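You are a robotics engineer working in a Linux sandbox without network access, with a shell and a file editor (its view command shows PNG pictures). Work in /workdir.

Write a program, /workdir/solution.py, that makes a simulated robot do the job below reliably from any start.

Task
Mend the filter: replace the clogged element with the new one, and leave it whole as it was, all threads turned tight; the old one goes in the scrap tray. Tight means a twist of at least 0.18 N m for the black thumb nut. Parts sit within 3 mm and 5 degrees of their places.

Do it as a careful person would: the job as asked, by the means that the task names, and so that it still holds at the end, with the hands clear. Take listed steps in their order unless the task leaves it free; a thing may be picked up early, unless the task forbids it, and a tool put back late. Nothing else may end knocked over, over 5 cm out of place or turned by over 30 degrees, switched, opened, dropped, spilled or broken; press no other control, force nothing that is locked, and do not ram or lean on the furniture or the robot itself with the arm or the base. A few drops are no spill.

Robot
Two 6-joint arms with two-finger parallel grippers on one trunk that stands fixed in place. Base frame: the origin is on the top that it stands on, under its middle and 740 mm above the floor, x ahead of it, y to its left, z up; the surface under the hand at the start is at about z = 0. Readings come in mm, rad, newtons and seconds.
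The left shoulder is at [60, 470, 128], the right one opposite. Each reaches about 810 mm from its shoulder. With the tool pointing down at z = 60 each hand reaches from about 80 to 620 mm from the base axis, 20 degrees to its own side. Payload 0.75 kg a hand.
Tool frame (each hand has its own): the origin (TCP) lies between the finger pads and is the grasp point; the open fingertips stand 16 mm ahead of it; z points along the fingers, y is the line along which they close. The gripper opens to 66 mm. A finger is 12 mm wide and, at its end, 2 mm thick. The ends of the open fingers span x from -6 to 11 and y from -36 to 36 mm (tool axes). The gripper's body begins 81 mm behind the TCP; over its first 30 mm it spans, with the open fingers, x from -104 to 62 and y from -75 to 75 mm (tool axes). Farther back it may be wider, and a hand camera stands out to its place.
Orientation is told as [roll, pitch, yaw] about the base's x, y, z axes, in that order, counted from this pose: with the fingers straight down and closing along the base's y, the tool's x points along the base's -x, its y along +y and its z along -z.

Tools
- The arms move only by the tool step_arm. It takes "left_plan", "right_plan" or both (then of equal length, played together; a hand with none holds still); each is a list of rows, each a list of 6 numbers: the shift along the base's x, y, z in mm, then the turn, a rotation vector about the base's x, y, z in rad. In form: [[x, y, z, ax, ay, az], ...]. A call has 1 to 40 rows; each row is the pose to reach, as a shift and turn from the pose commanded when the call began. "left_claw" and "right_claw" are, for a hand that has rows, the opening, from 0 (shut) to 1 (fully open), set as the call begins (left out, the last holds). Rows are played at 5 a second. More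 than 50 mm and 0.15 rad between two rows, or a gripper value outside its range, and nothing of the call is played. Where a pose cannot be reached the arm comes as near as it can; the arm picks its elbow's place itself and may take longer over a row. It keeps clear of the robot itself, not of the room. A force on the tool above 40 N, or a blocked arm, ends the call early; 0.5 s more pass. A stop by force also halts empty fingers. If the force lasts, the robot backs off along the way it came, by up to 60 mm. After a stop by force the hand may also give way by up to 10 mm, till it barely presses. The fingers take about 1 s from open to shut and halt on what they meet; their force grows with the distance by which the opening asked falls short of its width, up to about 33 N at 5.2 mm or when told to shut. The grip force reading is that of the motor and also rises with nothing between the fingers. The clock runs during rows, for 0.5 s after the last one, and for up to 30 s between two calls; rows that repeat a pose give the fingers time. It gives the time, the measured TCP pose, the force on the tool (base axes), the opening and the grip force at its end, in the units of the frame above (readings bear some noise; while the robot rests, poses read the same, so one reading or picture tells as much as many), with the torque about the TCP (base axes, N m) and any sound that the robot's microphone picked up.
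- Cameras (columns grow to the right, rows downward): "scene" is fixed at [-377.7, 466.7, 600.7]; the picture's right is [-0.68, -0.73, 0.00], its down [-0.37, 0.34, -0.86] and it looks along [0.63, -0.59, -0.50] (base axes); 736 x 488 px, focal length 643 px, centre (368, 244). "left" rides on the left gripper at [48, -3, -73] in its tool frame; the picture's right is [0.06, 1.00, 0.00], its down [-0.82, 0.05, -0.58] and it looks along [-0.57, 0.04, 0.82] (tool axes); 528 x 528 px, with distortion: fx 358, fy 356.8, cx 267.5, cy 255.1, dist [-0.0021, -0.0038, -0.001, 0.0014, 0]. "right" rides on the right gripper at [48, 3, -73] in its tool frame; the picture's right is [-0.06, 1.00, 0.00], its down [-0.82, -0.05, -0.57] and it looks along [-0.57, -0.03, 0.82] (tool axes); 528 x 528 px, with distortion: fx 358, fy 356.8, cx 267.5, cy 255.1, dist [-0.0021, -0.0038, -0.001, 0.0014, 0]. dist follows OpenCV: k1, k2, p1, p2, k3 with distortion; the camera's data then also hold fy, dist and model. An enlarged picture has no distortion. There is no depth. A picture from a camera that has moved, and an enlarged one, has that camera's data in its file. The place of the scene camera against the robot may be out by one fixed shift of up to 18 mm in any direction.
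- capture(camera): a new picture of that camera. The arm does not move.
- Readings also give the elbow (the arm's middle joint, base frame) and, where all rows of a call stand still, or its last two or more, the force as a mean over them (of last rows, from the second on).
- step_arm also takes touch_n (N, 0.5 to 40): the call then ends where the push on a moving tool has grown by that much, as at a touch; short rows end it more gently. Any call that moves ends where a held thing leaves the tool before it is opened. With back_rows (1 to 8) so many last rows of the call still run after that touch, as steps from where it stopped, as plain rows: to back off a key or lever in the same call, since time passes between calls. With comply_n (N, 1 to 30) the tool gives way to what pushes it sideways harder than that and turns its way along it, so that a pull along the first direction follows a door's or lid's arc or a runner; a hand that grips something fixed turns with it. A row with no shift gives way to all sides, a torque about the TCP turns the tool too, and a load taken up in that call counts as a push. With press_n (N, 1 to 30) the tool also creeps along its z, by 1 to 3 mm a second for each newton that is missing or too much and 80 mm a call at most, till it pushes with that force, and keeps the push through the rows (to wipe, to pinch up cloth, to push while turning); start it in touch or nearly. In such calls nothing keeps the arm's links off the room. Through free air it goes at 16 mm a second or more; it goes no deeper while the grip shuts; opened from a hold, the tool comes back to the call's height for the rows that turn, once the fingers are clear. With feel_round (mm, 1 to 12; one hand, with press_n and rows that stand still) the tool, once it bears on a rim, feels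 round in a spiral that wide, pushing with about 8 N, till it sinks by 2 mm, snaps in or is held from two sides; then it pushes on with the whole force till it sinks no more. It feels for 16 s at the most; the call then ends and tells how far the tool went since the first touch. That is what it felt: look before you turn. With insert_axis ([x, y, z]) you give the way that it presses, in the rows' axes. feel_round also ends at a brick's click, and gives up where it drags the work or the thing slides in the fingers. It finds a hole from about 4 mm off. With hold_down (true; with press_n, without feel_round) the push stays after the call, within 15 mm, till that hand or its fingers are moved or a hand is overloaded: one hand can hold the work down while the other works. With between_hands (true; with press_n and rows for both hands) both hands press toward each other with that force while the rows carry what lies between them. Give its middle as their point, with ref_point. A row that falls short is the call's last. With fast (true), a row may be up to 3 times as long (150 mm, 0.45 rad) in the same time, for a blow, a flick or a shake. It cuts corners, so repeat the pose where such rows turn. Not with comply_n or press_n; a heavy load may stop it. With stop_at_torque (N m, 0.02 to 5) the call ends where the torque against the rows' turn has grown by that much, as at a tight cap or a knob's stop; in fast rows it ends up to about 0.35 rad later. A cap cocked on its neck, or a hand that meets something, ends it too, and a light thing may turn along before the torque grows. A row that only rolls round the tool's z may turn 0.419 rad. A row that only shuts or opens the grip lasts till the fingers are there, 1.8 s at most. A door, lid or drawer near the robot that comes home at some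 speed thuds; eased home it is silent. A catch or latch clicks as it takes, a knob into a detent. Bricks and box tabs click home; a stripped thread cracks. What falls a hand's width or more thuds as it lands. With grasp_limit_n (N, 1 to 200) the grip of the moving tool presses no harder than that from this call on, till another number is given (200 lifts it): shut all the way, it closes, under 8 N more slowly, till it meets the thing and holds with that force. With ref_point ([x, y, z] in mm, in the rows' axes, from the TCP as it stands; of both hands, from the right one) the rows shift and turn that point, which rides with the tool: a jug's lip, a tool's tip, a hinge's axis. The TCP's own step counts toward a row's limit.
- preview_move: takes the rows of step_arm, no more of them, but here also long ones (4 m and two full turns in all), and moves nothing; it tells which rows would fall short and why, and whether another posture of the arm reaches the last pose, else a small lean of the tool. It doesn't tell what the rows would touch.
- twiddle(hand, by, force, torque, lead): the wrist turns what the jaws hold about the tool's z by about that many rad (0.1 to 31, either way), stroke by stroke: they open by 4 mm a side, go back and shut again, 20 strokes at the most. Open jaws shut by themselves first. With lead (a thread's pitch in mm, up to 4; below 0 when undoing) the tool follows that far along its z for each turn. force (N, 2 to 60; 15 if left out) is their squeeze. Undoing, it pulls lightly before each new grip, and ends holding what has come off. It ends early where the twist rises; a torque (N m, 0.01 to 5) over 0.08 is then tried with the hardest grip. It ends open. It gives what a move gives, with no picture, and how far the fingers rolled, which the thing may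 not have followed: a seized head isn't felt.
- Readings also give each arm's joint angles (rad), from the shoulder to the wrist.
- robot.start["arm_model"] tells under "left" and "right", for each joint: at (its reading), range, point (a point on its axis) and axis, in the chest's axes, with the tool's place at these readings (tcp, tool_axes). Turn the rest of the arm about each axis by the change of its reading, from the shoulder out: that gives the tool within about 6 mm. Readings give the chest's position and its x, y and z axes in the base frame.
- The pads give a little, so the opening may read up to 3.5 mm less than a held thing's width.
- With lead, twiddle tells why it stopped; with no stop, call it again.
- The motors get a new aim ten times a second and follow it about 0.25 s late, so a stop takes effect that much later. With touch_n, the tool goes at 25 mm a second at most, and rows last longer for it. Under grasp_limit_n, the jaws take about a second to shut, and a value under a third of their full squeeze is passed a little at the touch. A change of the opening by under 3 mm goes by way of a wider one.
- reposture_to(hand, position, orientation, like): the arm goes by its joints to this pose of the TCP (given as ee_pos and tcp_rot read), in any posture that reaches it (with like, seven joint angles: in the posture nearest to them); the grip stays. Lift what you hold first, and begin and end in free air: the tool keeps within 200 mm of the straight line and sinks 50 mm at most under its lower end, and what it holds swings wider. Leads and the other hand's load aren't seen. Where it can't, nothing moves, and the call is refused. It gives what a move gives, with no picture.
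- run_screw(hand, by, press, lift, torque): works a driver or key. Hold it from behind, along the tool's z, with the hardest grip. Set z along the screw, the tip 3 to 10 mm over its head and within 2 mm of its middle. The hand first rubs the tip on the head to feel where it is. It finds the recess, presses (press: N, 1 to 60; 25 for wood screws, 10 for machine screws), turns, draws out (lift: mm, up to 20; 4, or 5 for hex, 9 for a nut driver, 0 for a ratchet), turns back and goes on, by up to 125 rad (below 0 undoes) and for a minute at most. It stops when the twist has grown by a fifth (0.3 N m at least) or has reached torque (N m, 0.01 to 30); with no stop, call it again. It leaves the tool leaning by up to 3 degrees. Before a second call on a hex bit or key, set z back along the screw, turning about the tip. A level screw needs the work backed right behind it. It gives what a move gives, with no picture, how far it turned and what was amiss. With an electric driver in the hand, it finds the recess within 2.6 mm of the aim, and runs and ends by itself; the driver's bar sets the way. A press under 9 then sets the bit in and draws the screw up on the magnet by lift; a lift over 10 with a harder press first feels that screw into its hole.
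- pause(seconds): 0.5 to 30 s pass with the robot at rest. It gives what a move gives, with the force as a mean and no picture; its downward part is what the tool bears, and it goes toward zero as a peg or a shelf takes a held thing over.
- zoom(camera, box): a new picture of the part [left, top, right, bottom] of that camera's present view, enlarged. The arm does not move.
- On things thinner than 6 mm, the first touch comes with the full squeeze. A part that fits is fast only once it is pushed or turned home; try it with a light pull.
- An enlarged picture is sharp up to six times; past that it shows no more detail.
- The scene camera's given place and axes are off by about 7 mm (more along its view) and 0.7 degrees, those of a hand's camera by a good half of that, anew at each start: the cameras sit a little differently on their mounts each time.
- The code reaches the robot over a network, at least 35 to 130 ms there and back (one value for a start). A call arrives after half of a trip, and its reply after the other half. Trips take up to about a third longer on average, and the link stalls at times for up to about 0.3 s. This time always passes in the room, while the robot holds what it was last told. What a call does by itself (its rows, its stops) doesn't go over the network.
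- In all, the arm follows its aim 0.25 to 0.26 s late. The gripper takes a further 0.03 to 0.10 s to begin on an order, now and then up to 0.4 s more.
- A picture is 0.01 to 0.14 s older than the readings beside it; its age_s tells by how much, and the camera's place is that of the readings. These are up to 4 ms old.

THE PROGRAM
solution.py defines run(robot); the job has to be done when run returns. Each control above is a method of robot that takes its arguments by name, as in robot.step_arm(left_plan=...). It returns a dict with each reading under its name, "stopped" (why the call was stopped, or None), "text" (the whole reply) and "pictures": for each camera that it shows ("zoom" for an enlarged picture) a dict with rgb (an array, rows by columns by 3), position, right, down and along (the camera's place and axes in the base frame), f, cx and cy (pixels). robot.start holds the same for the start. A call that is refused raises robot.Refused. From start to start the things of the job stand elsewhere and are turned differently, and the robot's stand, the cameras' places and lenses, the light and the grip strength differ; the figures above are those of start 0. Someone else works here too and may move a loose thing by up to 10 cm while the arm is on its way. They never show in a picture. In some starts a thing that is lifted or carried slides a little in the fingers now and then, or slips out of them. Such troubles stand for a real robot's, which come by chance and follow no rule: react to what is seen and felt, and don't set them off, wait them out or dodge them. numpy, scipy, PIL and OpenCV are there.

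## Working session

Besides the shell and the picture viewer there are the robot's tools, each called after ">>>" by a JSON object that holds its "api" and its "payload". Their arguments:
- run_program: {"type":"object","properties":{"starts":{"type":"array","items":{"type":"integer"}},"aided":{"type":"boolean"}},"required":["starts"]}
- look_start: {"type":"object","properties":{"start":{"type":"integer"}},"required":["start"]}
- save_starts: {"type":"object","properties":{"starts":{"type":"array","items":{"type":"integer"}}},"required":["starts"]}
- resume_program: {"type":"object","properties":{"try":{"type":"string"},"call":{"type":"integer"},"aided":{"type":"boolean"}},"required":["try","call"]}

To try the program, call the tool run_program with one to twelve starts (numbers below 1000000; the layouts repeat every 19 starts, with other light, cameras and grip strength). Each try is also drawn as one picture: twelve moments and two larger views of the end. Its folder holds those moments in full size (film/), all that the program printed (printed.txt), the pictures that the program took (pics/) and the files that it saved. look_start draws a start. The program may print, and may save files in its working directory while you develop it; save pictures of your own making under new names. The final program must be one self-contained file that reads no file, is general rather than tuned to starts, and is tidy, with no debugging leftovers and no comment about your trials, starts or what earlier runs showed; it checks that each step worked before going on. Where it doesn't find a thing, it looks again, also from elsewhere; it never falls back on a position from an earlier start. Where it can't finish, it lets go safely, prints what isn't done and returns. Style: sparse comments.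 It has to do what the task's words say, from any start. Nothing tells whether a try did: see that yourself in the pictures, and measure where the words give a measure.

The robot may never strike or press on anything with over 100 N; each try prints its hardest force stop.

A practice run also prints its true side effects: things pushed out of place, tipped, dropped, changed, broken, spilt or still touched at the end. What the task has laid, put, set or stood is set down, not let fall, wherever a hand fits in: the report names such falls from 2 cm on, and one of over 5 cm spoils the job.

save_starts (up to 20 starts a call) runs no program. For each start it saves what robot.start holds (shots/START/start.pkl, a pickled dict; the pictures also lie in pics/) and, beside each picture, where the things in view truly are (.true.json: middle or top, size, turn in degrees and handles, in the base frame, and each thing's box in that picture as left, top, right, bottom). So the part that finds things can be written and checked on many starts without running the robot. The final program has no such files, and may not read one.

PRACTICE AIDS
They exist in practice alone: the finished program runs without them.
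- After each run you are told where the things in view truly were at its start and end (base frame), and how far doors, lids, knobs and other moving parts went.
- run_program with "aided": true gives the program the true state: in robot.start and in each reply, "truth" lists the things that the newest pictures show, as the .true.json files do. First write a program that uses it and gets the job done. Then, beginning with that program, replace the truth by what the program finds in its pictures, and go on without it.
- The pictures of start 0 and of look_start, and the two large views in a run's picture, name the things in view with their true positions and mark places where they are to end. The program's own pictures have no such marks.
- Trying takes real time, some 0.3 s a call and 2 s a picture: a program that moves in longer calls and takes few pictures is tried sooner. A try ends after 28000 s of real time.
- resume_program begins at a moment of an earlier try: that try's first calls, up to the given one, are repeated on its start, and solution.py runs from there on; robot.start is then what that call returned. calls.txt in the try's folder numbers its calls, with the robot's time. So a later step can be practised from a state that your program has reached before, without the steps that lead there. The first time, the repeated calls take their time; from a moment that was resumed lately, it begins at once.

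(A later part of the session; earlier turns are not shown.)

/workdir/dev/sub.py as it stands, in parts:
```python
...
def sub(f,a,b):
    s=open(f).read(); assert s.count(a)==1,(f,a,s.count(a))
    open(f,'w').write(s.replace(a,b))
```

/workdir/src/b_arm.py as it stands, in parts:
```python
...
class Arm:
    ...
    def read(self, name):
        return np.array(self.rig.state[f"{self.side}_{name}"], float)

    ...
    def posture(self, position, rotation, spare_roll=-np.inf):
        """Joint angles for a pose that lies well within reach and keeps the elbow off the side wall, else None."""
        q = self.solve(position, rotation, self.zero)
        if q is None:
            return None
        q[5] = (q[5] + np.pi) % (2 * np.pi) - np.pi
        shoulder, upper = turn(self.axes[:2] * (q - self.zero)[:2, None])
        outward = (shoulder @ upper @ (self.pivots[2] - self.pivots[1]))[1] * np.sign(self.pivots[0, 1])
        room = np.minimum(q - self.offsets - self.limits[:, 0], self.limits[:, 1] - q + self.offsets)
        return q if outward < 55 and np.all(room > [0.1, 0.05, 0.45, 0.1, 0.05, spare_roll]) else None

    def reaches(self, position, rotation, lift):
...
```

```bash
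cd /workdir; sed -n 1,400p src/c_job.py
```

```text
def hand_points():
    """Points on the underside of the hand's body with its camera, and on its open fingers, in tool axes."""
    body = [lattice(np.linspace(-104, 62, 9), np.linspace(-75, 75, 8), [-81]),
            lattice([30, 50, 70], [-22, 0, 22], [-55]), lattice([-45, 0, 45], [-45, 0, 45], [-120, -160])]
    fingers = [lattice(xs, [-y, -33, 33, y], [z])
               for z, xs, y in ((16, (-3, 11), 37), (0, (-6, 16), 43), (-25, (-10, 22), 52), (-55, (-15, 30), 70))]
    return [np.vstack([points.reshape(-1, 3) for points in group]) for group in (body, fingers)]


class Table:
    """Which places of the table were seen to be bare (1), covered (-1) or not at all (0)."""
    STEP = 5.0

    def __init__(self):
        self.cells = level_grid(np.array([250.0, 0, 0]), 450, self.STEP)
        self.state = np.zeros(self.cells.shape[:2], int)

    def note(self, view):
        bare, seen = is_mat(view.colours(self.cells, 1.5)), view.shows(self.cells)
        self.state[seen & ~bare & (self.state == 0)] = -1
        self.state[seen & bare] = 1

    def at(self, values, point):
        return values.flat[self.distance(point).argmin()]

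    def distance(self, point):
        return norm(flat(self.cells - point))

    def room(self):
        return ndimage.distance_transform_edt(~ndimage.binary_opening(self.state < 1, np.ones((2, 2)))) * self.STEP

    def relief(self):
        """Whatever covers the table is taken to rise steeply from its front edge, and sheer from its sides."""
        return np.clip(1.4 * self.STEP * (ndimage.distance_transform_edt(self.state < 0, (1, 6)) - 1), 0, 265)

    def lumps(self, view, part):
        """Places where the picture shows something of about the part's size, the likeliest first."""
        cells, size = self.cells + UP * part.width / 2, (part.width + part.height) / 2 / self.STEP
        colours = view.colours(cells, 1.0)
        covered = view.shows(cells) * 1.0 * ~(is_mat(colours) | is_tray(colours))
        score = ndimage.gaussian_filter(covered, size / 4) - ndimage.gaussian_filter(covered, size * 0.7)
        peaks = (score == ndimage.maximum_filter(score, int(size))) & (score > 0.3)
        log('   lumps', [(c, round(s, 2)) for c, s in zip(cells[peaks], score[peaks])])  #D
        return cells[peaks][np.argsort(-score[peaks])]


class Job:
    HAND = hand_points()
    LOOKOUTS = {"right": [(130, -40, 0), (240, -40, 0), (70, -190, 0), (200, -200, 0), (270, -330, 0),
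                          (230, -130, 1.5), (320, -60, 0.6), (150, -230, -1.3)],
                "left": [(110, 150, 0), (240, 130, 0), (70, 230, 0), (250, 290, 0), (200, 30, 0),
                         (230, 130, -1.5), (320, 60, -0.6), (150, 230, 1.3)]}
    LOOKOUT_HEIGHT = 285.0
    LEANS = (0, 0.1, 0.2, 0.3, 0.4, 0.5, 0.6, -0.2, -0.4)
    SWING = 2.6
    LEAD = PITCH * SWING / np.pi
    TWIST = 0.36

    def __init__(self, robot):
        self.rig, self.table = Rig(robot), Table()
        self.right, self.left = Arm(self.rig, "right"), Arm(self.rig, "left")
        self.parts = [replace(part) for part in (NUT, BOWL, OLD_ELEMENT, NEW_ELEMENT)]
        self.nut, self.bowl, self.old, self.new = self.parts
        self.centre, self.yaw, self.tray, self.tight = None, 0.0, None, False

    # Getting about

    def heights(self, spare=None):
        """How high things stand on each place of the table, leaving one part out."""
        heights = self.table.relief()
        columns = [(np.zeros(3), 45, 70), (np.zeros(3), 20, 200)]
        if self.centre is not None:
            heights[self.table.distance(self.centre) < 110] = 0
            columns += [(self.centre, 66, 45)] + [(self.centre, 5, ROD_TIP)] * (not (spare and spare.fitted))
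        if self.tray is not None:
            heights[self.table.distance(self.tray) < 130] = 0
            columns.append((self.tray, 100, 35))
        for part in self.parts:
            if part.top is not None and not part.fitted:
                heights[self.table.distance(part.top) < 45] = 0
            if part.top is not None and part is not spare and not (spare and spare.fitted and part.fitted):
                columns.append((part.top, part.width / 2 + 3, part.top[2]))
        for place, radius, height in columns:
            heights = np.where(self.table.distance(place) < radius, np.maximum(heights, height), heights)
        return heights

    def crowding(self, position, rotation, heights):
        """By how much the hand's body and its fingers fall short of a safe distance from things."""
        near, short = (heights > 0) & (self.table.distance(position) < 190), 0
        for points in self.HAND:
            gaps = (position + points @ rotation.T)[:, None] - (self.table.cells[near] + UP * heights[near][:, None])
            gaps[..., 2] = np.maximum(gaps[..., 2], 0)
            short += 25 - norm(gaps).min(initial=25)
        return short

    def best_rotation(self, arm, poses, lift, spare=None):
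        """Of the poses that the arm reaches, also when lifted, the rotation that keeps clearest and leans least."""
        heights = self.heights(spare)

        def cost(pose):
            position, rotation = pose
            ahead = heading(self.yaw if arm is self.right else arm.bearing(position))
            lean, swing = np.arccos(np.clip([-rotation[2, 2], -unit(flat(rotation[:, 0])) @ ahead], -1, 1))
            return self.crowding(position, rotation, heights) + 30 * lean + 2 * swing

        for position, rotation in sorted(poses, key=cost):
            if arm.reaches(position, rotation, lift):
                log('   rotation', np.degrees([np.arctan2(-rotation[1, 0], -rotation[0, 0]), np.arcsin(-rotation[2, 0])]), self.crowding(position, rotation, heights).round())  #D
                return rotation
        raise Trouble(f"a place is out of the {arm.side} arm's reach")

    def yaws(self):
        return self.yaw + np.arange(-11, 13) * np.pi / 12

    def safe_level(self, arm, start, end):
        """The height at which the hand and its load clear the things between two places."""
        way, cells = flat(end - start), self.table.cells
        along = np.clip(dot(cells - start, way) / max(way @ way, 1), 0, 1)
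        aside, heights = norm(flat(cells - start - along[..., None] * way)), self.heights()
        hang = max(16, arm.load_height + arm.load_top[2]) if arm.load else 16
        return np.clip(max(heights[aside < 55].max() + hang + 22, heights[aside < 125].max() - 35), 165, 300)

    def travel(self, arm, position, rotation, **options):
        """Goes up as far as the things on the way ask for, across, and down."""
        (p, r), stages = arm.pose(), []
        if norm(flat(position - p)) > 15 or norm(turn_of(rotation @ r.T)) > 0.3:
            level = self.safe_level(arm, p, position)
            if p[2] < level - 5:
                stages.append((arm.within_reach(flat(p) + UP * level, r), r))
            if position[2] < level - 5:
                stages.append((arm.within_reach(flat(position) + UP * level, rotation), rotation))
        if any(arm.go(*stage, **options) for stage in stages + [(position, rotation)]):
            raise Trouble(f"the {arm.side} arm was stopped on its way")

    def rest(self, arm):
        self.travel(arm, np.array([260, np.sign(arm.pivots[0, 1]) * 350, self.LOOKOUT_HEIGHT]), DOWN, claw=66)

    def lookouts(self, arm):
        """Pictures of the table from on high, each with the place that lies in its middle."""
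        for x, y, yaw in self.LOOKOUTS[arm.side]:
            rotation = pointing_down(yaw)
            self.travel(arm, arm.within_reach(np.array([x, y, self.LOOKOUT_HEIGHT]), rotation), rotation)
            view = arm.look()
            if arm.offsets.any() and not arm.load:
                self.table.note(view)
            yield view, np.array([x, y, 0]) + 60 * heading(yaw)

    def look_down(self, arm, place, height):
        rotation = pointing_down(arm.bearing(place) / 2)
        place = flat(place) + 40 * rotation[:, 0]
        self.travel(arm, arm.within_reach(place + UP * max(height, self.safe_level(arm, place, place)), rotation), rotation)
        return arm.look()

    # The filter

    def screws(self):
        return self.centre + SCREWS @ turn(UP * self.yaw).T

    def on_seat(self, part):
        return replace(part, fitted=True, top=self.centre + UP * part.seat, axis=UP)

    def sight_filter(self, arm, mark, slack, swing, least):
        """The filter's shift and turn about the rod's tip as the hand's camera sees it, or None.

        The screws lie in one plane, so a fitted part (the mark) is needed to tell an unknown tilt.
        """
        tip = self.centre + UP * ROD_TIP
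        top = self.centre + UP * mark.seat if mark else tip
        view = arm.look(np.vstack([self.screws(), top + UP * 15]), 6 + slack * 0.6)
        pairs = match_screws(screw_spots(view, self.centre, 70 + slack), self.screws(), slack, swing)
        keep('view', name='filter', view=view.__dict__, centre=self.centre, pairs=pairs, truth=self.rig.robot.truth)  #D
        if len(pairs) < least:
            log('   screws', len(pairs))  #D
            return None
        sigma = np.array([20, 20, 20, 0.06, 0.06, 0.06 + swing] if mark else [0.7, 0.7, 0.7, 0.003, 0.003, 0.004])
        scale = 0.06 + 0.2 * view.pixel_size(self.centre)
        shift, rotation, misfit = line_up(view.position, pairs, tip, sigma, scale)
        if mark:
            half, depth = (5, 0.3) if len(pairs) == 4 else (20, 3)
            fits = locate(view.moved(-rotation.T @ shift, rotation.T, tip), mark, level_grid(top, half, 1.0), UP, 1.0,
                          (2, 2, depth, 0.01, 0.01, 0.01))
            log('   mark', mark.name, [(t - top, round(s, 2)) for t, a, s in fits[:1]])  #D
            if not fits or fits[0][2] < 0.5:
                return None
            pairs.append((top, tip + shift + rotation @ (fits[0][0] - tip)))
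            shift, rotation, misfit = line_up(view.position, pairs, tip, sigma, scale)
        log('   filter', len(pairs), shift, np.degrees(turn_of(rotation)), round(misfit, 2))  #D
        return (shift, rotation) if misfit < 1.5 and rotation[2, 2] > 0.97 else None

    def fix_filter(self, arm, height):
        """Measures the filter from above; its axis and its foot correct the arm's tilt and height."""
        self.travel(arm, arm.within_reach(self.centre + UP * height, DOWN), DOWN)
        sight = self.sight_filter(arm, self.nut, 35, np.pi / 2, 3)
        if sight:
            (shift, rotation), p = sight, arm.pose()[0]
            level = onto(rotation[:, 2], UP)
            foot = p + level @ (self.centre + UP * ROD_TIP + shift - rotation[:, 2] * ROD_TIP - p)
            arm.correct(-UP * foot[2], level, p)
            self.centre, self.yaw = flat(foot), self.yaw + turn_of(level @ rotation)[2]
            log('filter at', self.centre, np.degrees(self.yaw))  #D
        return bool(sight)

    def find_filter(self, arm):
        """Looks for the nut, and for the screws round it before coming nearer."""
        for view, middle in self.lookouts(arm):
            tops = level_grid(middle + UP * self.nut.seat, 170, 2.5)
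            for place, _, score in best_poses(view, self.nut.figure[:1], tops, UP, 2.5, 2):
                log('nut?', place, round(score, 2))  #D
                self.centre, self.yaw = flat(place), 0.0
                if score > 0.8 and self.fix_filter(arm, self.LOOKOUT_HEIGHT):
                    any(self.fix_filter(arm, height) for height in (210, 190, 230))
                    for part in (self.nut, self.bowl, self.old):
                        part.top = self.centre + UP * part.seat
                    return
        raise Trouble("the filter was not found")

    def take_bearings(self, arm, mark=None):
        """Corrects the arm's pose by the filter: a little by the screws alone, or afresh with a mark."""
        sight = self.sight_filter(arm, mark, *((45, 0.2) if mark else (4, 0.03)), 2)
        if sight:
            shift, rotation = sight
            arm.correct(-rotation.T @ shift, rotation.T, self.centre + UP * ROD_TIP)
        return bool(sight)

    def face_filter(self, arm, part, height):
        """Goes to the nearest place so high over a part's seat from which the camera sees all the screws."""
        rotation = self.grip_rotation(arm, self.on_seat(part))
        for back in range(0, 200, 8):
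            place = self.centre + UP * (part.seat + height) + back * unit(flat(rotation[:, 0]))
            if arm.camera(place, rotation).project(self.screws())[:, 1].min() > (15 if arm.offsets.any() else 60):
                break
        self.travel(arm, arm.within_reach(place, rotation), rotation)

    def square_up(self, arm, mark):
        sights = 0
        for height in (60, 60, 85, 45, 110):
            self.face_filter(arm, mark, height)
            sights += self.take_bearings(arm, mark)
            if sights == 2:
                break
        if not sights:
            raise Trouble(f"the {arm.side} hand does not see the filter")

    # Finding the parts

    def pinpoint(self, arm, part, slack):
        """Measures a part's place from near by."""
        view = arm.look(part.extent(part.top, part.axis), slack + 6)
        rises = np.arange(-6, 13 if part.fitted else 7, 2)[:, None]
        tops = level_grid(part.top, slack, 1.0)[..., None, :] + UP * rises
        fits = locate(view, part.resting(part.axis), tops, part.axis, 1.0, LYING if part.lying() else STANDING)
        keep('view', name='pinpoint', view=view.__dict__, part=part.name, top=part.top, truth=self.rig.robot.truth)  #D
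        log('   pinpoint', part.name, [(t - (self.centre if part.fitted else 0), round(s, 2)) for t, a, s in fits[:1]], brief(self, part))  #D
        if not fits or fits[0][2] < 0.6:
            return False
        part.top, part.axis = fits[0][0], fits[0][1] if part.lying() else part.axis
        return True

    def see_on_rod(self, arm, part):
        self.face_filter(arm, part, 60)
        self.take_bearings(arm)
        guess = self.on_seat(part)
        if not self.pinpoint(arm, guess, 4 if arm is self.right else 12):
            return False
        part.top, part.axis, part.fitted = guess.top, UP, True
        return True

    def spy(self, view, part, near, half, least):
        """The places where the picture may show the part standing on the table."""
        step, heights, places = np.clip(half / 60, 2, 3), self.heights(), []
        for top, _, share in locate(view, part, level_grid(flat(near) + UP * part.height, half, step), UP, step):
            score = share * likeness(view, part.figure, top, UP, 2.0)
            if score > 0.33: log('   spy', part.name, top, round(share, 2), round(score, 2), self.table.at(self.table.relief(), top), brief(self, part))  #D
            if ((score > least or share > 0.8) and self.table.at(heights, top) < 150
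                    and all(norm(top - place) > 20 for place in places)):
                places.append(top)
        return places

    def see_on_table(self, arm, part, near):
        for top in self.spy(self.look_down(arm, near, 210), part, near, 120, 0.45):
            part.top, part.axis, part.fitted = top, UP, False
            return True
        return False

    def find_standing(self, arm, part):
        if part.top is not None and self.see_on_table(arm, part, part.top):
            return True
        log('! searching', part.name, brief(self, part))  #D
        return any(self.see_on_table(arm, part, top)
                   for view, middle in self.lookouts(arm) for top in self.spy(view, part, middle, 240, 0.35))

    def make_out(self, arm, part, middle, slack=20):
        """Measures from near by how a part that fell has come to rest."""
        self.look_down(arm, middle, 180)
        reach = np.hypot(part.width, part.height) / 2
        view = arm.look(middle + reach * np.vstack([np.eye(3), -np.eye(3)]), slack)
        fits = locate_fallen(view, part, middle, slack)
        keep('view', name='fallen', view=view.__dict__, part=part.name, middle=middle, slack=slack, truth=self.rig.robot.truth)  #D
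        log('!  make out', part.name, [(t - a * part.height / 2, a * 10, round(s, 2)) for t, a, s in fits[:1]], [round(s, 2) for t, a, s in fits if a @ fits[0][1] < .7][:1], brief(self, part))  #D
        if not fits or fits[0][2] < 0.45:
            return False
        top, axis, _ = fits[0]
        part.top, part.axis, part.fitted = top, axis if abs(axis[2]) < 0.5 else UP * np.sign(axis[2]), False
        return True

    def find_fallen(self, arm, part):
        known = [self.centre] + [other.top for other in self.parts if other is not part and other.top is not None]
        views = (view for view, _ in self.lookouts(arm))
        for view in views if part.top is None else itertools.chain([self.look_down(arm, part.top, 250)], views):
            for place in self.table.lumps(view, part):
                low = self.table.at(self.table.state, place) and self.table.at(self.heights(part), place) < 60
                if low and norm(flat(place - known)).min() > 20 and arm.reaches(place, DOWN, 150):
                    known.append(place)
                    if self.make_out(arm, part, place):
                        return True
        return False

    def find(self, arm, part):
        """Looks for a part where it was last, then all over the table, then on the rod."""
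        near_rod = part.top is not None and norm(flat(part.top - self.centre)) < 20
        found = (near_rod and self.see_on_rod(arm, part) or not part.fell and self.find_standing(arm, part)
                 or self.find_fallen(arm, part) or self.see_on_rod(arm, part))
        part.fell = found and not part.upright()
        if not found:
            raise Trouble(f"the {part.name} was not found")

    # Taking and setting down

    def grip_position(self, part, rotation):
        if not part.upright():
            return part.middle() + rotation[:, 2] / rotation[2, 2] * max(0, 21 - (part.width if part.lying() else part.height) / 2)
        return part.top - UP * part.grip_depth - rotation[:, 0] * (0 if part is self.nut else 3)

    def grip_rotation(self, arm, part):
        rotations = [pointing_down(yaw, lean) for lean in self.LEANS for yaw in self.yaws()]
        poses = [(self.grip_position(part, rotation), rotation) for rotation in rotations]
        return self.best_rotation(arm, poses, 105 if part.fitted else 60, part)

    def pick(self, arm, part):
        rotation, hover = self.grip_rotation(arm, part), UP * (part.grip_depth + 32)
        self.travel(arm, self.grip_position(part, rotation) + hover, rotation, claw=66)
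        if not self.pinpoint(arm, part, 18):
            raise Trouble(f"the {part.name} is no longer in its place")
        arm.settle(self.grip_position(part, rotation) + hover, rotation, 1.2, 6)
        if (arm.go(self.grip_position(part, rotation) + UP * 2, rotation, pace=10, touch_n=20)
                or not self.pinpoint(arm, part, 8)):
            arm.rise(hover[2])
            raise Trouble(f"the fingers did not get round the {part.name}")
        arm.settle(self.grip_position(part, rotation), rotation, 0.8)
        self.grasp(arm, part)

    def grasp(self, arm, part, up=UP):
        arm.claw(0)
        log('grasp', part.name, arm.read("opening"))  #D
        if abs(arm.read("opening") - part.width + 1) > 4:
            raise Trouble(f"the grip missed the {part.name}")
        arm.hold(part, up)

    def lift(self, arm):
        """Lifts the gripped part straight off the rod or the table."""
        part = arm.load
        height, pace = (ROD_TIP + 14 - arm.foot_height(), 8) if part.fitted else (25, 12)
        part.fitted, part.top = False, None
        if arm.rise(height, pace=pace):
            raise Trouble(f"the {part.name} is stuck")

    def release(self, arm):
        part = arm.unload()
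        part.fitted = norm(flat(part.top - self.centre)) < 20
        arm.claw(min(66, part.width + 16))
        arm.rise(part.grip_depth + 32, pace=15)

    def setting_poses(self, arm, foot):
        return [arm.pose_for(foot, pointing_down(yaw)) for yaw in self.yaws()]

    def carry(self, arm, foot, poses=None):
        """Brings the held part upright over a place; gives the hand's rotation."""
        rotation = self.best_rotation(arm, poses or self.setting_poses(arm, foot), 90)
        self.travel(arm, *arm.pose_for(foot + UP * 90, rotation))
        return rotation

    def set_down(self, arm, foot, rotation):
        """Lowers the held part till it stands, and lets go. Tells whether the way was free."""
        arm.measure_load()
        arm.go(*arm.pose_for(foot + UP * 14, rotation), pace=8, touch_n=15)
        for _ in range(2):
            arm.go(*arm.pose_for(foot - UP * 14, rotation), pace=2.5, touch_n=8)
            if arm.foot_height() < foot[2] + 5:
                break
            arm.measure_load()
        log('   down', arm.pose()[0] - arm.pose_for(foot, rotation)[0], brief(self, arm.load))  #D
        if arm.foot_height() > foot[2] + 14:
            arm.go(*arm.pose_for(foot + UP * 90, rotation))
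            return False
        self.release(arm)
        return True

    def free_spots(self, arm, part):
```

```bash
cd /workdir; sed -n 400,780p src/c_job.py; cat dev/mk.sh dev/final.sh dev/mkd.sh dev/drop.py dev/r1.py dev/cfg.py
```

```text
    def free_spots(self, arm, part):
        """Bare places near the filter where the hand has room to set the part down and to take it again."""
        heights, cells, distance = self.heights(), self.table.cells, self.table.distance
        room = np.minimum(self.table.room(), ndimage.distance_transform_edt(heights == 0) * Table.STEP) - part.width / 2
        merit = np.minimum(room, 60) - 0.08 * distance(self.centre) - 0.15 * abs(distance(arm.pivots[0]) - 380)
        merit[(distance(self.centre) < 125) | (distance(arm.pivots[0]) < 220) | (cells[..., 0] < 110)] = -np.inf
        merit[room < 15] = -np.inf
        while merit.max() > -np.inf:
            spot = cells[np.unravel_index(merit.argmax(), merit.shape)]
            merit[distance(spot) < 40] = -np.inf
            grip = spot + UP * (part.height - part.grip_depth)
            crowding = min(self.crowding(grip, pointing_down(yaw), heights) for yaw in (-1, 0, 1))
            log('   spot', spot, self.table.at(room, spot).round(), crowding.round())  #D
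            if crowding < 7 and arm.posture(spot + UP * 200, DOWN) is not None:
                yield spot

    def park(self, arm):
        if not any(self.set_down(arm, spot, self.carry(arm, spot)) for spot in self.free_spots(arm, arm.load)):
            raise Trouble(f"there is no room to set the {arm.load.name} down")

    def let_go(self, arm):
        """Frees the hand; what it still holds is set down, on the rod if that runs through it."""
        part = arm.load
        if part and norm(flat(arm.held()[0] - self.centre)) < 20 and arm.foot_height() < ROD_TIP + 2:
            if part is not self.nut:
                arm.rise(part.seat - part.height - 6 - arm.foot_height(), pace=3, touch_n=12)
            self.release(arm)
        elif part:
            self.park(arm)
        if arm.read("opening") < 60:
            arm.claw(66)

    # Parts that fell

    def clear_poses(self, arm, poses, leeway, spare=None):
        heights = self.heights(spare)
        return [pose for pose in poses if self.crowding(*pose, heights) < leeway and arm.reaches(*pose, 90)]

    def fallen_grips(self, part, leans):
        """Hand poses across a fallen part, for leans with the hand heading toward its top and heading away from it."""
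        ends = [part.axis] if part.inverted_edges else [part.axis, -part.axis]
        yaws = [np.arctan2(y, x) for x, y, _ in ends] if part.lying() else self.yaws()
        rotations = [pointing_down(yaw + flip, lean) for yaw in yaws for flip, some in zip((0, np.pi), leans)
                     for lean in some]
        return [(self.grip_position(part, rotation), rotation) for rotation in rotations]

    def tipping_grips(self, arm, part, leeway):
        """Grips from which a quarter turn of the hand brings a fallen part nearer to upright."""
        return self.clear_poses(arm, self.fallen_grips(part, ([-0.6], [np.pi / 2 - 0.6])), leeway, part)

    def pick_fallen(self, arm, part):
        tipping = self.tipping_grips(arm, part, 16) if part is not self.old else []
        rotation = self.best_rotation(arm, tipping or self.fallen_grips(part, [self.LEANS] * 2), 60, part)
        self.travel(arm, self.grip_position(part, rotation) - 75 * rotation[:, 2], rotation, claw=66)
        if not self.pinpoint(arm, part, 12):
            raise Trouble(f"the {part.name} no longer lies as it did")
        rotation = onto(rotation[:, 1], unit(flat(rotation[:, 1] - part.axis * (rotation[:, 1] @ part.axis)))) @ rotation
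        position = self.grip_position(part, rotation)
        arm.settle(position - 60 * rotation[:, 2], rotation, 1.2, 4)
        if arm.go(position - 2 * rotation[:, 2], rotation, pace=8, touch_n=20):
            arm.go(position - 75 * rotation[:, 2])
            raise Trouble(f"the fingers did not get round the {part.name}")
        arm.settle(position, rotation, 1.2)
        self.grasp(arm, part, unit(flat(-rotation[:, 2])) if tipping else UP)

    def turn_up(self, arm, part):
        """Moves a fallen part to a spot with room to go on, a quarter turn nearer to upright if it can be gripped so."""
        self.pick_fallen(arm, part)
        own_axis = part.axis @ arm.pose()[1]
        self.lift(arm)
        for spot in self.free_spots(arm, part):
            poses = []
            for position, rotation in self.clear_poses(arm, self.setting_poses(arm, spot), 10):
                axis = rotation @ own_axis
                laid = replace(part, axis=axis, top=spot + UP * arm.load_height / 2 + axis * part.height / 2)
                if not laid.lying() or self.tipping_grips(arm, laid, 3):
                    poses.append((position, rotation))
            if poses and self.set_down(arm, spot, self.carry(arm, spot, poses)):
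                return
        raise Trouble(f"there is no room to turn the {part.name} over")

    # The tray

    def spy_tray(self, arm, view):
        """Finds the tray by its colour. With a load in the way, its known place stands as long as it fits."""
        cells = self.table.cells + UP * 28
        colours, seen = view.colours(cells, 1.0), view.shows(cells)
        if arm.load:
            hidden = Delaunay(view.project(arm.load.extent(*arm.held())))
            seen &= hidden.find_simplex(view.project(cells)) < 0
        vote = seen * np.where(is_tray(colours), 1, -1).astype(np.float32)
        grid, scores = level_grid(np.zeros(3), 110, Table.STEP), []
        for angle in np.arange(12) * np.pi / 12:
            inside = np.all(abs(grid @ turn(UP * angle))[..., :2] < [65, 80], -1)
            scores.append(cv2.filter2D(vote, -1, (inside / inside.sum()).astype(np.float32)))
        score = np.max(scores, 0)
        keep('view', name='tray', view=view.__dict__, truth=self.rig.robot.truth)  #D
        log('   tray', cells[score > score.max() - 0.01].mean(0), score.max().round(2), self.tray is not None and score[self.table.distance(self.tray) < 15].max().round(2), [t.get('top') for t in self.rig.robot.truth if 'tray' in t['name']][:1])  #D
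        if score.max() < (0.15 if arm.load else 0.3):
            return False
        if not arm.load or score[self.table.distance(self.tray) < 15].max() < 0.8 * score.max():
            self.tray = flat(cells[score > score.max() - 0.01].mean(0))
        return True

    def find_tray(self, arm):
        for view, _ in self.lookouts(arm):
            if self.spy_tray(arm, view) and self.spy_tray(arm, self.look_down(arm, self.tray, 170)):
                return
        raise Trouble("the scrap tray was not found")

    def scrap(self, arm, part):
        self.take(arm, part)
        for _ in range(4):
            place = self.tray
            rotation = self.carry(arm, place + UP * 4)
            if not self.spy_tray(arm, arm.look()):
                self.find_tray(arm)
            elif norm(self.tray - place) < 15 and self.set_down(arm, place + UP * 4, rotation):
                return
        raise Trouble("the way into the scrap tray is not free")

    def scrapped(self, arm, part):
        near = not part.fitted and norm(flat(part.top - self.tray)) < 110
        return near and self.spy_tray(arm, arm.look()) and norm(flat(part.top - self.tray)) < 70

    # On the rod

    def check_grip(self, arm):
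        tilt, offset = (0.07, 2.5) if arm.load is self.nut else (0.26, 12)
        if arm.load_axis[2] > -np.cos(tilt) or abs(arm.load_top[0]) > offset or arm.load_top[2] > 9:
            raise Trouble(f"the {arm.load.name} needs a better grip")

    def line_up_load(self, arm, mouth, roll=None):
        """Holds the load's hole, so far above its foot, just over the rod's tip. Gives the foot's place at the touch."""
        part, rotation, foot = arm.load, pointing_down(self.yaw), self.centre + UP * (ROD_TIP - mouth)
        self.check_grip(arm)
        self.travel(arm, *arm.pose_for(self.centre + UP * (ROD_TIP + 24), rotation))
        self.take_bearings(arm)
        if not arm.measure_load():
            raise Trouble(f"the {part.name} is not seen clearly in the fingers")
        self.check_grip(arm)
        if roll is not None:
            arm.roll_to(roll)
            rotation = arm.pose()[1]
        hole = arm.load_top - arm.load_axis * (part.height - mouth)
        if mouth:
            arm.settle(*arm.pose_for(self.centre + UP * (ROD_TIP + 12), rotation), 2, 6, hole)
        arm.go(*arm.pose_for(foot + UP * 7, rotation), pace=8)
        arm.settle(*arm.pose_for(foot + UP * 6, rotation), 0.4, 2.5, hole)
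        trail(self, arm, 'aimed', hole)  #D
        return foot, rotation

    def put_on(self, arm, part):
        """Takes a part and slides it down the rod onto its seat."""
        self.take(arm, part)
        seat = self.centre + UP * (part.seat - part.height)
        for _ in range(3):
            _, rotation = self.line_up_load(arm, part.height - 3 if part is self.bowl else 0)
            for _ in range(3):
                arm.go(*arm.pose_for(seat - UP * 6, rotation), pace=3, touch_n=12)
                if arm.foot_height() > seat[2] + 3.5:
                    arm.measure_load()
                trail(self, arm, f'pushed {arm.foot_height() - seat[2]:.1f}')  #D
                if arm.foot_height() < seat[2] + 3.5:
                    return self.release(arm)
                arm.feel_round()
                trail(self, arm, f'felt {arm.foot_height() - seat[2]:.1f}')  #D
            arm.rise(ROD_TIP + 14 - arm.foot_height(), pace=8)
        raise Trouble(f"the {part.name} does not go onto the rod")

    def seated(self, _, part):
        return part.fitted and part.top[2] < part.seat + (4 if part is self.nut else 3)

    def held_by_thread(self, arm, start):
        arm.rise(4, pace=2.5)
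        trail(self, arm, 'pulled')  #D
        return arm.pose()[0][2] < start + 3

    def start_thread(self, arm):
        for _ in range(4):
            foot, rotation = self.line_up_load(arm, 0, -self.SWING)
            for _ in range(2):
                if arm.foot_height() > ROD_TIP + 2.5:
                    arm.go(*arm.pose_for(foot - UP * 6, rotation), pace=2, touch_n=10)
                    trail(self, arm, f'touched {arm.foot_height():.1f}')  #D
            arm.rise(-1)
            binds = arm.roll_to(self.SWING, stop_at_torque=0.2)
            trail(self, arm, 'turned')  #D
            if binds:
                log('! binds')  #D
                arm.roll_to(-self.SWING - 0.2)
            if self.held_by_thread(arm, arm.pose()[0][2]):
                arm.take_aim()
                self.nut.fitted, self.nut.top = True, self.centre + UP * (ROD_TIP + self.nut.height - 2)
                return
            log('! thread missed')  #D
            arm.rise(15)
        raise Trouble("the nut does not take the thread")

    def reach_nut(self, arm):
        """Brings the open fingers round the nut on the rod."""
        nut, rotation = self.nut, pointing_down(self.yaw)
        nut.top = self.centre + UP * max(nut.top[2], nut.seat)
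        arm.settle(nut.top + UP * 25, rotation, 1.5, 6)
        arm.go(nut.top + UP * 3, rotation, pace=10)

    def regrip_nut(self, arm, roll):
        arm.load = None
        arm.claw(46)
        if arm.roll_to(roll):
            raise Trouble("the open fingers do not pass round the nut")
        rotation = arm.pose()[1]
        rotation = onto(rotation[:, 2], -UP) @ rotation
        arm.settle(self.grip_position(self.nut, rotation), rotation, 0.9, 1.8)
        self.grasp(arm, self.nut)
        trail(self, arm, 'gripped')  #D

    def undo_nut(self, arm):
        nut, loose, self.tight = self.nut, ROD_TIP + self.nut.height - 1, False
        self.reach_nut(arm)
        for _ in range(14):
            self.regrip_nut(arm, self.SWING)
            nut.top[2] = min(nut.top[2] + self.LEAD, loose)
            nearly_off, start = nut.top[2] > loose - 1.8, arm.pose()[0][2]
            if nearly_off:
                arm.rise(1)
            arm.roll_to(-self.SWING)
            trail(self, arm, 'turned')  #D
            if nearly_off and not self.held_by_thread(arm, start + 0.8):
                return
        raise Trouble("the nut does not come off")

    def turn_home(self, arm):
        """One stroke on the nut; where it resists, goes on by small steps. Tells whether it is tight."""
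        self.regrip_nut(arm, -self.SWING)
        stopped, firm = arm.roll_to(self.SWING, pace=0.2, stop_at_torque=0.12), 0
        trail(self, arm, 'turned')  #D
        while stopped and arm.joints()[5] < self.SWING:
            arm.roll_to(arm.joints()[5] + 0.08)
            log('   twist', arm.twist().round(2), arm.joints()[5].round(2))  #D
            firm = firm + 1 if arm.twist() > 0.8 * self.TWIST else 0
            if arm.twist() > self.TWIST or firm > 12:
                return True
        return False

    def tighten_nut(self, arm):
        nut = self.nut
        for _ in range(14):
            if self.turn_home(arm):
                self.tight = nut.top[2] < nut.seat + 3
                self.release(arm)
                if self.tight:
                    return
                self.take(arm, nut)
                break
            nut.top[2] = max(nut.top[2] - self.LEAD, nut.seat)
        raise Trouble("the nut does not run home")

    def screw_on(self, arm, nut):
        if nut.fitted and not self.tight:
            self.reach_nut(arm)
        else:
            self.take(arm, nut)
            self.start_thread(arm)
        self.tighten_nut(arm)

    def take(self, arm, part):
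        if part is self.nut and part.fitted:
            self.undo_nut(arm)
        elif part.fell:
            self.pick_fallen(arm, part)
        else:
            self.pick(arm, part)
        self.lift(arm)

    def take_off(self, arm, part):
        self.take(arm, part)
        self.park(arm)

    # The steps; each tells whether it has seen its aim reached

    def prepare(self):
        for arm in (self.left, self.right):
            arm.take_aim()
            self.rest(arm)
            if not arm.measure_mount():
                arm.go(arm.pose()[0] - [40, 0, 0])
                arm.measure_mount()
        self.find_filter(self.right)
        for view, middle in itertools.islice(self.lookouts(self.right), 5):
            if self.new.top is None:
                self.new.top = next(iter(self.spy(view, self.new, middle, 240, 0.45)), None)
        return True

    def bring(self, arm, part, move, arrived):
        self.let_go(arm)
        self.find(arm, part)
        if part.fell and part is not self.old:
            self.turn_up(arm, part)
        elif arrived(arm, part):
            return True
        else:
            move(arm, part)
        return False

    def remove(self, part):
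        return self.bring(self.right, part, self.take_off, lambda *_: not part.fitted)

    def hand_over(self):
        self.rest(self.right)
        self.square_up(self.left, self.old)
        self.find_tray(self.left)
        return True

    def discard(self):
        scrapped = self.bring(self.left, self.old, self.scrap, self.scrapped)
        if scrapped:
            self.rest(self.left)
        return scrapped

    def fit(self, part):
        return self.bring(self.right, part, self.put_on, self.seated)

    def fasten(self):
        fastened = self.bring(self.right, self.nut, self.screw_on, lambda *args: self.tight and self.seated(*args))
        if fastened:
            self.rest(self.right)
        return fastened

    def persist(self, step):
        patience = 14
        while patience > 0:
            patience -= 1
            try:
                if step():
                    return True
            except (Trouble, self.rig.robot.Refused) as trouble:
                patience -= 1
                log('! trouble', trouble)  #D
                print(f"Looking again: {trouble}.")
                for arm in (self.right, self.left):
                    arm.take_aim()
        return False

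    def give_up(self):
        for arm in (self.right, self.left):
            with contextlib.suppress(Trouble, self.rig.robot.Refused):
                self.let_go(arm)
            with contextlib.suppress(Trouble, self.rig.robot.Refused):
                if arm.load:
                    arm.rise(-arm.foot_height() - 10, pace=3, touch_n=8)
                    self.release(arm)
                self.rest(arm)


def run(robot):
    job = Job(robot)
    steps = {"find the filter": job.prepare,
             "take the thumb nut off": lambda: job.remove(job.nut),
             "take the bowl off": lambda: job.remove(job.bowl),
             "find the scrap tray": job.hand_over,
             "put the clogged element in the scrap tray": job.discard,
             "fit the new element": lambda: job.fit(job.new),
             "fit the bowl": lambda: job.fit(job.bowl),
             "turn the thumb nut tight": job.fasten}
    for name, step in list(steps.items()):
        if not job.persist(step):
            job.give_up()
            log('TROUBLE', name)  #D
            print(f"Not done: {'; '.join(steps)}.")
            return
        snap(job, name)  #D
        del steps[name]
    print("The filter is mended.")
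#!/bin/bash
# builds a development solution.py from the hooks, the source and any further parts (which may define main)
cd /workdir; cat dev/hooks.py src/a_vision.py src/b_arm.py src/c_job.py | sed 's/^def run(robot):/def main(robot):/' > solution.py
cat /dev/null "$@" >> solution.py
cat >> solution.py <<'EOF2'

def run(robot):
    try: main(Proxy(robot))
    finally: dump()
EOF2
#!/bin/bash
cd /workdir; cat src/a_vision.py src/b_arm.py src/c_job.py | grep -v '#D$' > solution.py; python3 -m py_compile solution.py; wc -l solution.py
cd /workdir; dev/mk.sh dev/r1.py dev/drop.py dev/cfg.py; sed -i 's/patience = 14/patience = 8/' solution.py
def inject(job,part,yaw,which,seed):
    arm=job.left if part is job.old else job.right
    job.find(arm,part); job.take(arm,part)
    spots=list(itertools.islice(job.free_spots(arm,part),4)); spot=spots[min(which,len(spots)-1)]
    r=pointing_down(yaw,1.0); low=(r@(arm.load_top-arm.load_axis*part.height))[2]-part.width/2*.84
    job.travel(arm,spot+UP*max(18-low,42),r)
    job.rig.step(**{arm.side+'_plan':[[0]*6]*8,arm.side+'_claw':1.}); part.fell=True; arm.unload(); arm.rise(60)
    job.rig.robot.zoom(camera='scene',box=[100,50,700,448]); log('! dropped',part.name,brief(job,part))
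def main(robot):
    run,n,start=RUN
    job=setup(robot,run,n,start)
    for a in(job.left,job.right): a.load_height=None
    for i,(name,yaw,which,flip) in enumerate(DROPS):
        part=getattr(job,name); inject(job,part,yaw,which,start+i)
        if flip:
            job.find(job.right,part); real=job.make_out
            def flipped(arm,part,*a):
                ok=real(arm,part,*a); part.top,part.axis=part.top-part.axis*part.height,-part.axis; return ok
            part.top,part.axis=part.top-part.axis*part.height,-part.axis
            job.make_out=flipped
            for _ in range(2):
                job.turn_up(job.right,part); job.find(job.right,part)
                if not part.lying(): break
            del job.make_out; part.fell=True; log('! flipped',brief(job,part))
        ok=job.persist(lambda: job.remove(part)); log('! result',ok,part.name,brief(job,part),'t',job.rig.state['t'])
        if not ok: break
def setup(robot,run,n,start=0):
    job=Job.__new__(Job); robot.start.setdefault('arm_model',_pk.load(open(f'/workdir/shots/{start%19}/start.pkl','rb'))['arm_model']); job.__init__(robot); restore(job,run,n); return job
def peek(job,arm,tag,point=np.zeros(3)):
    job.rig.robot.zoom(camera=arm.side,box=[220,200,320,300]); trail(job,arm,tag,point)
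RUN=('028_start64',113,64); DROPS=[('new',0.3,0,0),('bowl',-.5,1,1)]
```

```bash
cd /workdir; cp -r src old/src_ctx6; cat dev/sub.py; cat dev/hooks.py; cat dev/lg.sh; ls dev; ls; python3 - <<'E'
exec(open('/workdir/dev/sub.py').read())
sub(C,'''        return np.clip(1.4 * self.STEP * (ndimage.distance_transform_edt(self.state < 0, (1, 6)) - 1), 0, 265)
''','''        covered = self.state < 0
        depth = ndimage.maximum_filter(ndimage.distance_transform_edt(covered, (1, 6)), (1, 17))
        return np.clip(1.4 * self.STEP * (depth * covered - 1), 0, 265)
''')
sub(B,'''        return q if outward < 55 and np.all(room > [0.1, 0.05, 0.45, 0.1, 0.05, spare_roll]) else None
''','''        return q if outward < 55 and q[4] > 0.3 and np.all(room > [0.1, 0.05, 0.45, 0.1, 0.05, spare_roll]) else None
''')
sub(B,'''        """Joint angles for a pose that lies well within reach and keeps the elbow off the side wall, else None."""
''','''        """Joint angles for a pose well within reach, with the wrist bent and the elbow off the side wall; else None."""
''')
E
```

```text
A,B,C='/workdir/src/a_vision.py','/workdir/src/b_arm.py','/workdir/src/c_job.py'
def sub(f,a,b):
    s=open(f).read(); assert s.count(a)==1,(f,a,s.count(a))
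    open(f,'w').write(s.replace(a,b))
import pickle as _pk, numpy as _np, time as _time
_np.set_printoptions(suppress=True,linewidth=200,precision=2)
LOG=[]; PX=None
LF=open('log.txt','w')
def _f(x):
    if isinstance(x,(list,tuple)): return ' '.join(map(_f,x))
    if isinstance(x,(float,_np.floating)): return f'{x:.2f}'
    if isinstance(x,_np.ndarray) and x.ndim==1: return '['+' '.join(f'{v:.1f}' for v in x)+']'
    return str(x)
def log(*a):
    a=[_f(x) for x in a]
    print(f'[{PX.n if PX else 0}]',*a,flush=True,file=LF)
    if str(a[0]).startswith(('TROUBLE','DONE','!')): print(f'[{PX.n}]',*a)
def keep(tag,**k): LOG.append((tag,dict(k,n=PX.n)))
NAMES={'thumb nut':'black thumb nut','bowl':'clear filter bowl','clogged element':'clogged element','new element':'element'}
def truth_of(job,part):
    return [('T',t['centre'],t['tilt'],t['yaw']) for t in PX.truth if t['name']==NAMES[part.name] and 'centre' in t]
def brief(job,part): return ' '.join(f'T{_np.array(c).astype(int)} tilt {t} yaw {y}' for _,c,t,y in truth_of(job,part))
def trail(job,arm,tag,point=_np.zeros(3)):
    p,r=arm.pose(); log('  ',tag,p+r@point-job.centre,'tilt',r[:2,2]*57.3,'q5',arm.joints()[5].round(2),'F',arm.read('ft_force'),_f(list(arm.read('moment'))),arm.read('opening'),brief(job,arm.load) if arm.load else '','t',job.rig.state['t'])
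class Proxy:
    def __init__(s,r):
        global PX
        s._r=r; s.start=r.start; s.Refused=r.Refused; s.n=0; s.truth=r.start.get('truth',[]); PX=s
    def __getattr__(s,name):
        def f(**k):
            res=getattr(s._r,name)(**k); s.n+=1
            if 'truth' in res: s.truth=res['truth']
            LOG.append((name,dict(n=s.n,args=k,res={a:b for a,b in res.items() if a!='pictures'})))
            if name not in('capture','zoom'):
                extra=[l for l in res['text'].split('\n') if l and not l.startswith(('left_','right_','chest','t:','left joints','right joints'))]
                if res.get('stopped') or extra: log('>>',name,{a:b for a,b in k.items() if 'plan' not in a},'->',str(res.get('stopped'))[:95],[e for e in extra if not e.startswith(('stopped','stops so','hardest'))])
            return res
        return f
def dump(): _pk.dump(LOG,open('log.pkl','wb'))
def snap(job,tag):
    import copy
    st=dict(job={k:v for k,v in job.__dict__.items() if k not in('rig','table','right','left','nut','bowl','old','new','parts')},table=job.table.state,
      parts=[{k:v for k,v in p.__dict__.items() if k in('top','axis','fitted')} for p in job.parts],
      arms=[dict({k:v for k,v in a.__dict__.items() if k not in('rig','eye','load')},eye=a.eye and a.eye.__dict__,load=a.load and job.parts.index(a.load)) for a in(job.right,job.left)])
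    LOG.append(('snap',dict(n=PX.n,tag=tag,st=copy.deepcopy(st)))); log('=== stage',tag)
def restore(job,run,n):
    st=[k for t,k in _pk.load(open(f'/workdir/runs/{run}/log.pkl','rb')) if t=='snap' and k['n']==n][-1]['st']
    job.__dict__.update(st['job']); job.table.state=st['table']
    for p,d in zip(job.parts,st['parts']): p.__dict__.update(d)
    for a,d in zip((job.right,job.left),st['arms']):
        e,l=d.pop('eye'),d.pop('load'); a.__dict__.update(d); a.load=None if l is None else job.parts[l]
        a.eye=e and View(e['picture'],e['position'],e['axes'])
    PX.n=n
#!/bin/bash
# lg.sh run from to
awk -v a=${2:-0} -v b=${3:-9999} '{n=substr($1,2)+0; if(n>=a&&n<=b) print}' /workdir/runs/$1/log.txt | grep -v "settle\|grasp " | sed 's/stopped in row/stop/; s/(right hand): //; s/(left hand): //; s/the force on the tool changed by as much as was asked.*got//; s/the force on the tool changed by as.*/touch/; s/  */ /g' | cut -c1-170
an1.py
an2.py
an3.py
an4.py
ana.py
ana2.py
cfg.py
core.py
data.py
devutil.py
drop.py
ds.py
e5.py
e6.py
e7.py
exp1.py
exp2.py
exp3.py
exp4.py
final.sh
fing.py
geo1.py
geo2.py
geo3.py
geo4.py
geo5.py
hooks.py
lg.sh
lib.py
loc.py
m1.py
m2.py
mk.sh
mkd.sh
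mont.py
moved.py
plot.py
r1.py
r2.py
reach.py
sh.py
slack.py
slides.py
stat.py
sub.py
t1.py
t2.py
t3.py
t4.py
t5.py
t6.py
t60.py
t61.py
t62.py
t63.py
t64.py
t7.py
t8.py
t9.py
v1.py
v2.py
__pycache__
dev
old
pics
runs
shots
solution.py
src
start0
```

```bash
cd /workdir; dev/mk.sh; python3 -m py_compile solution.py
```

```text
(no output)
```

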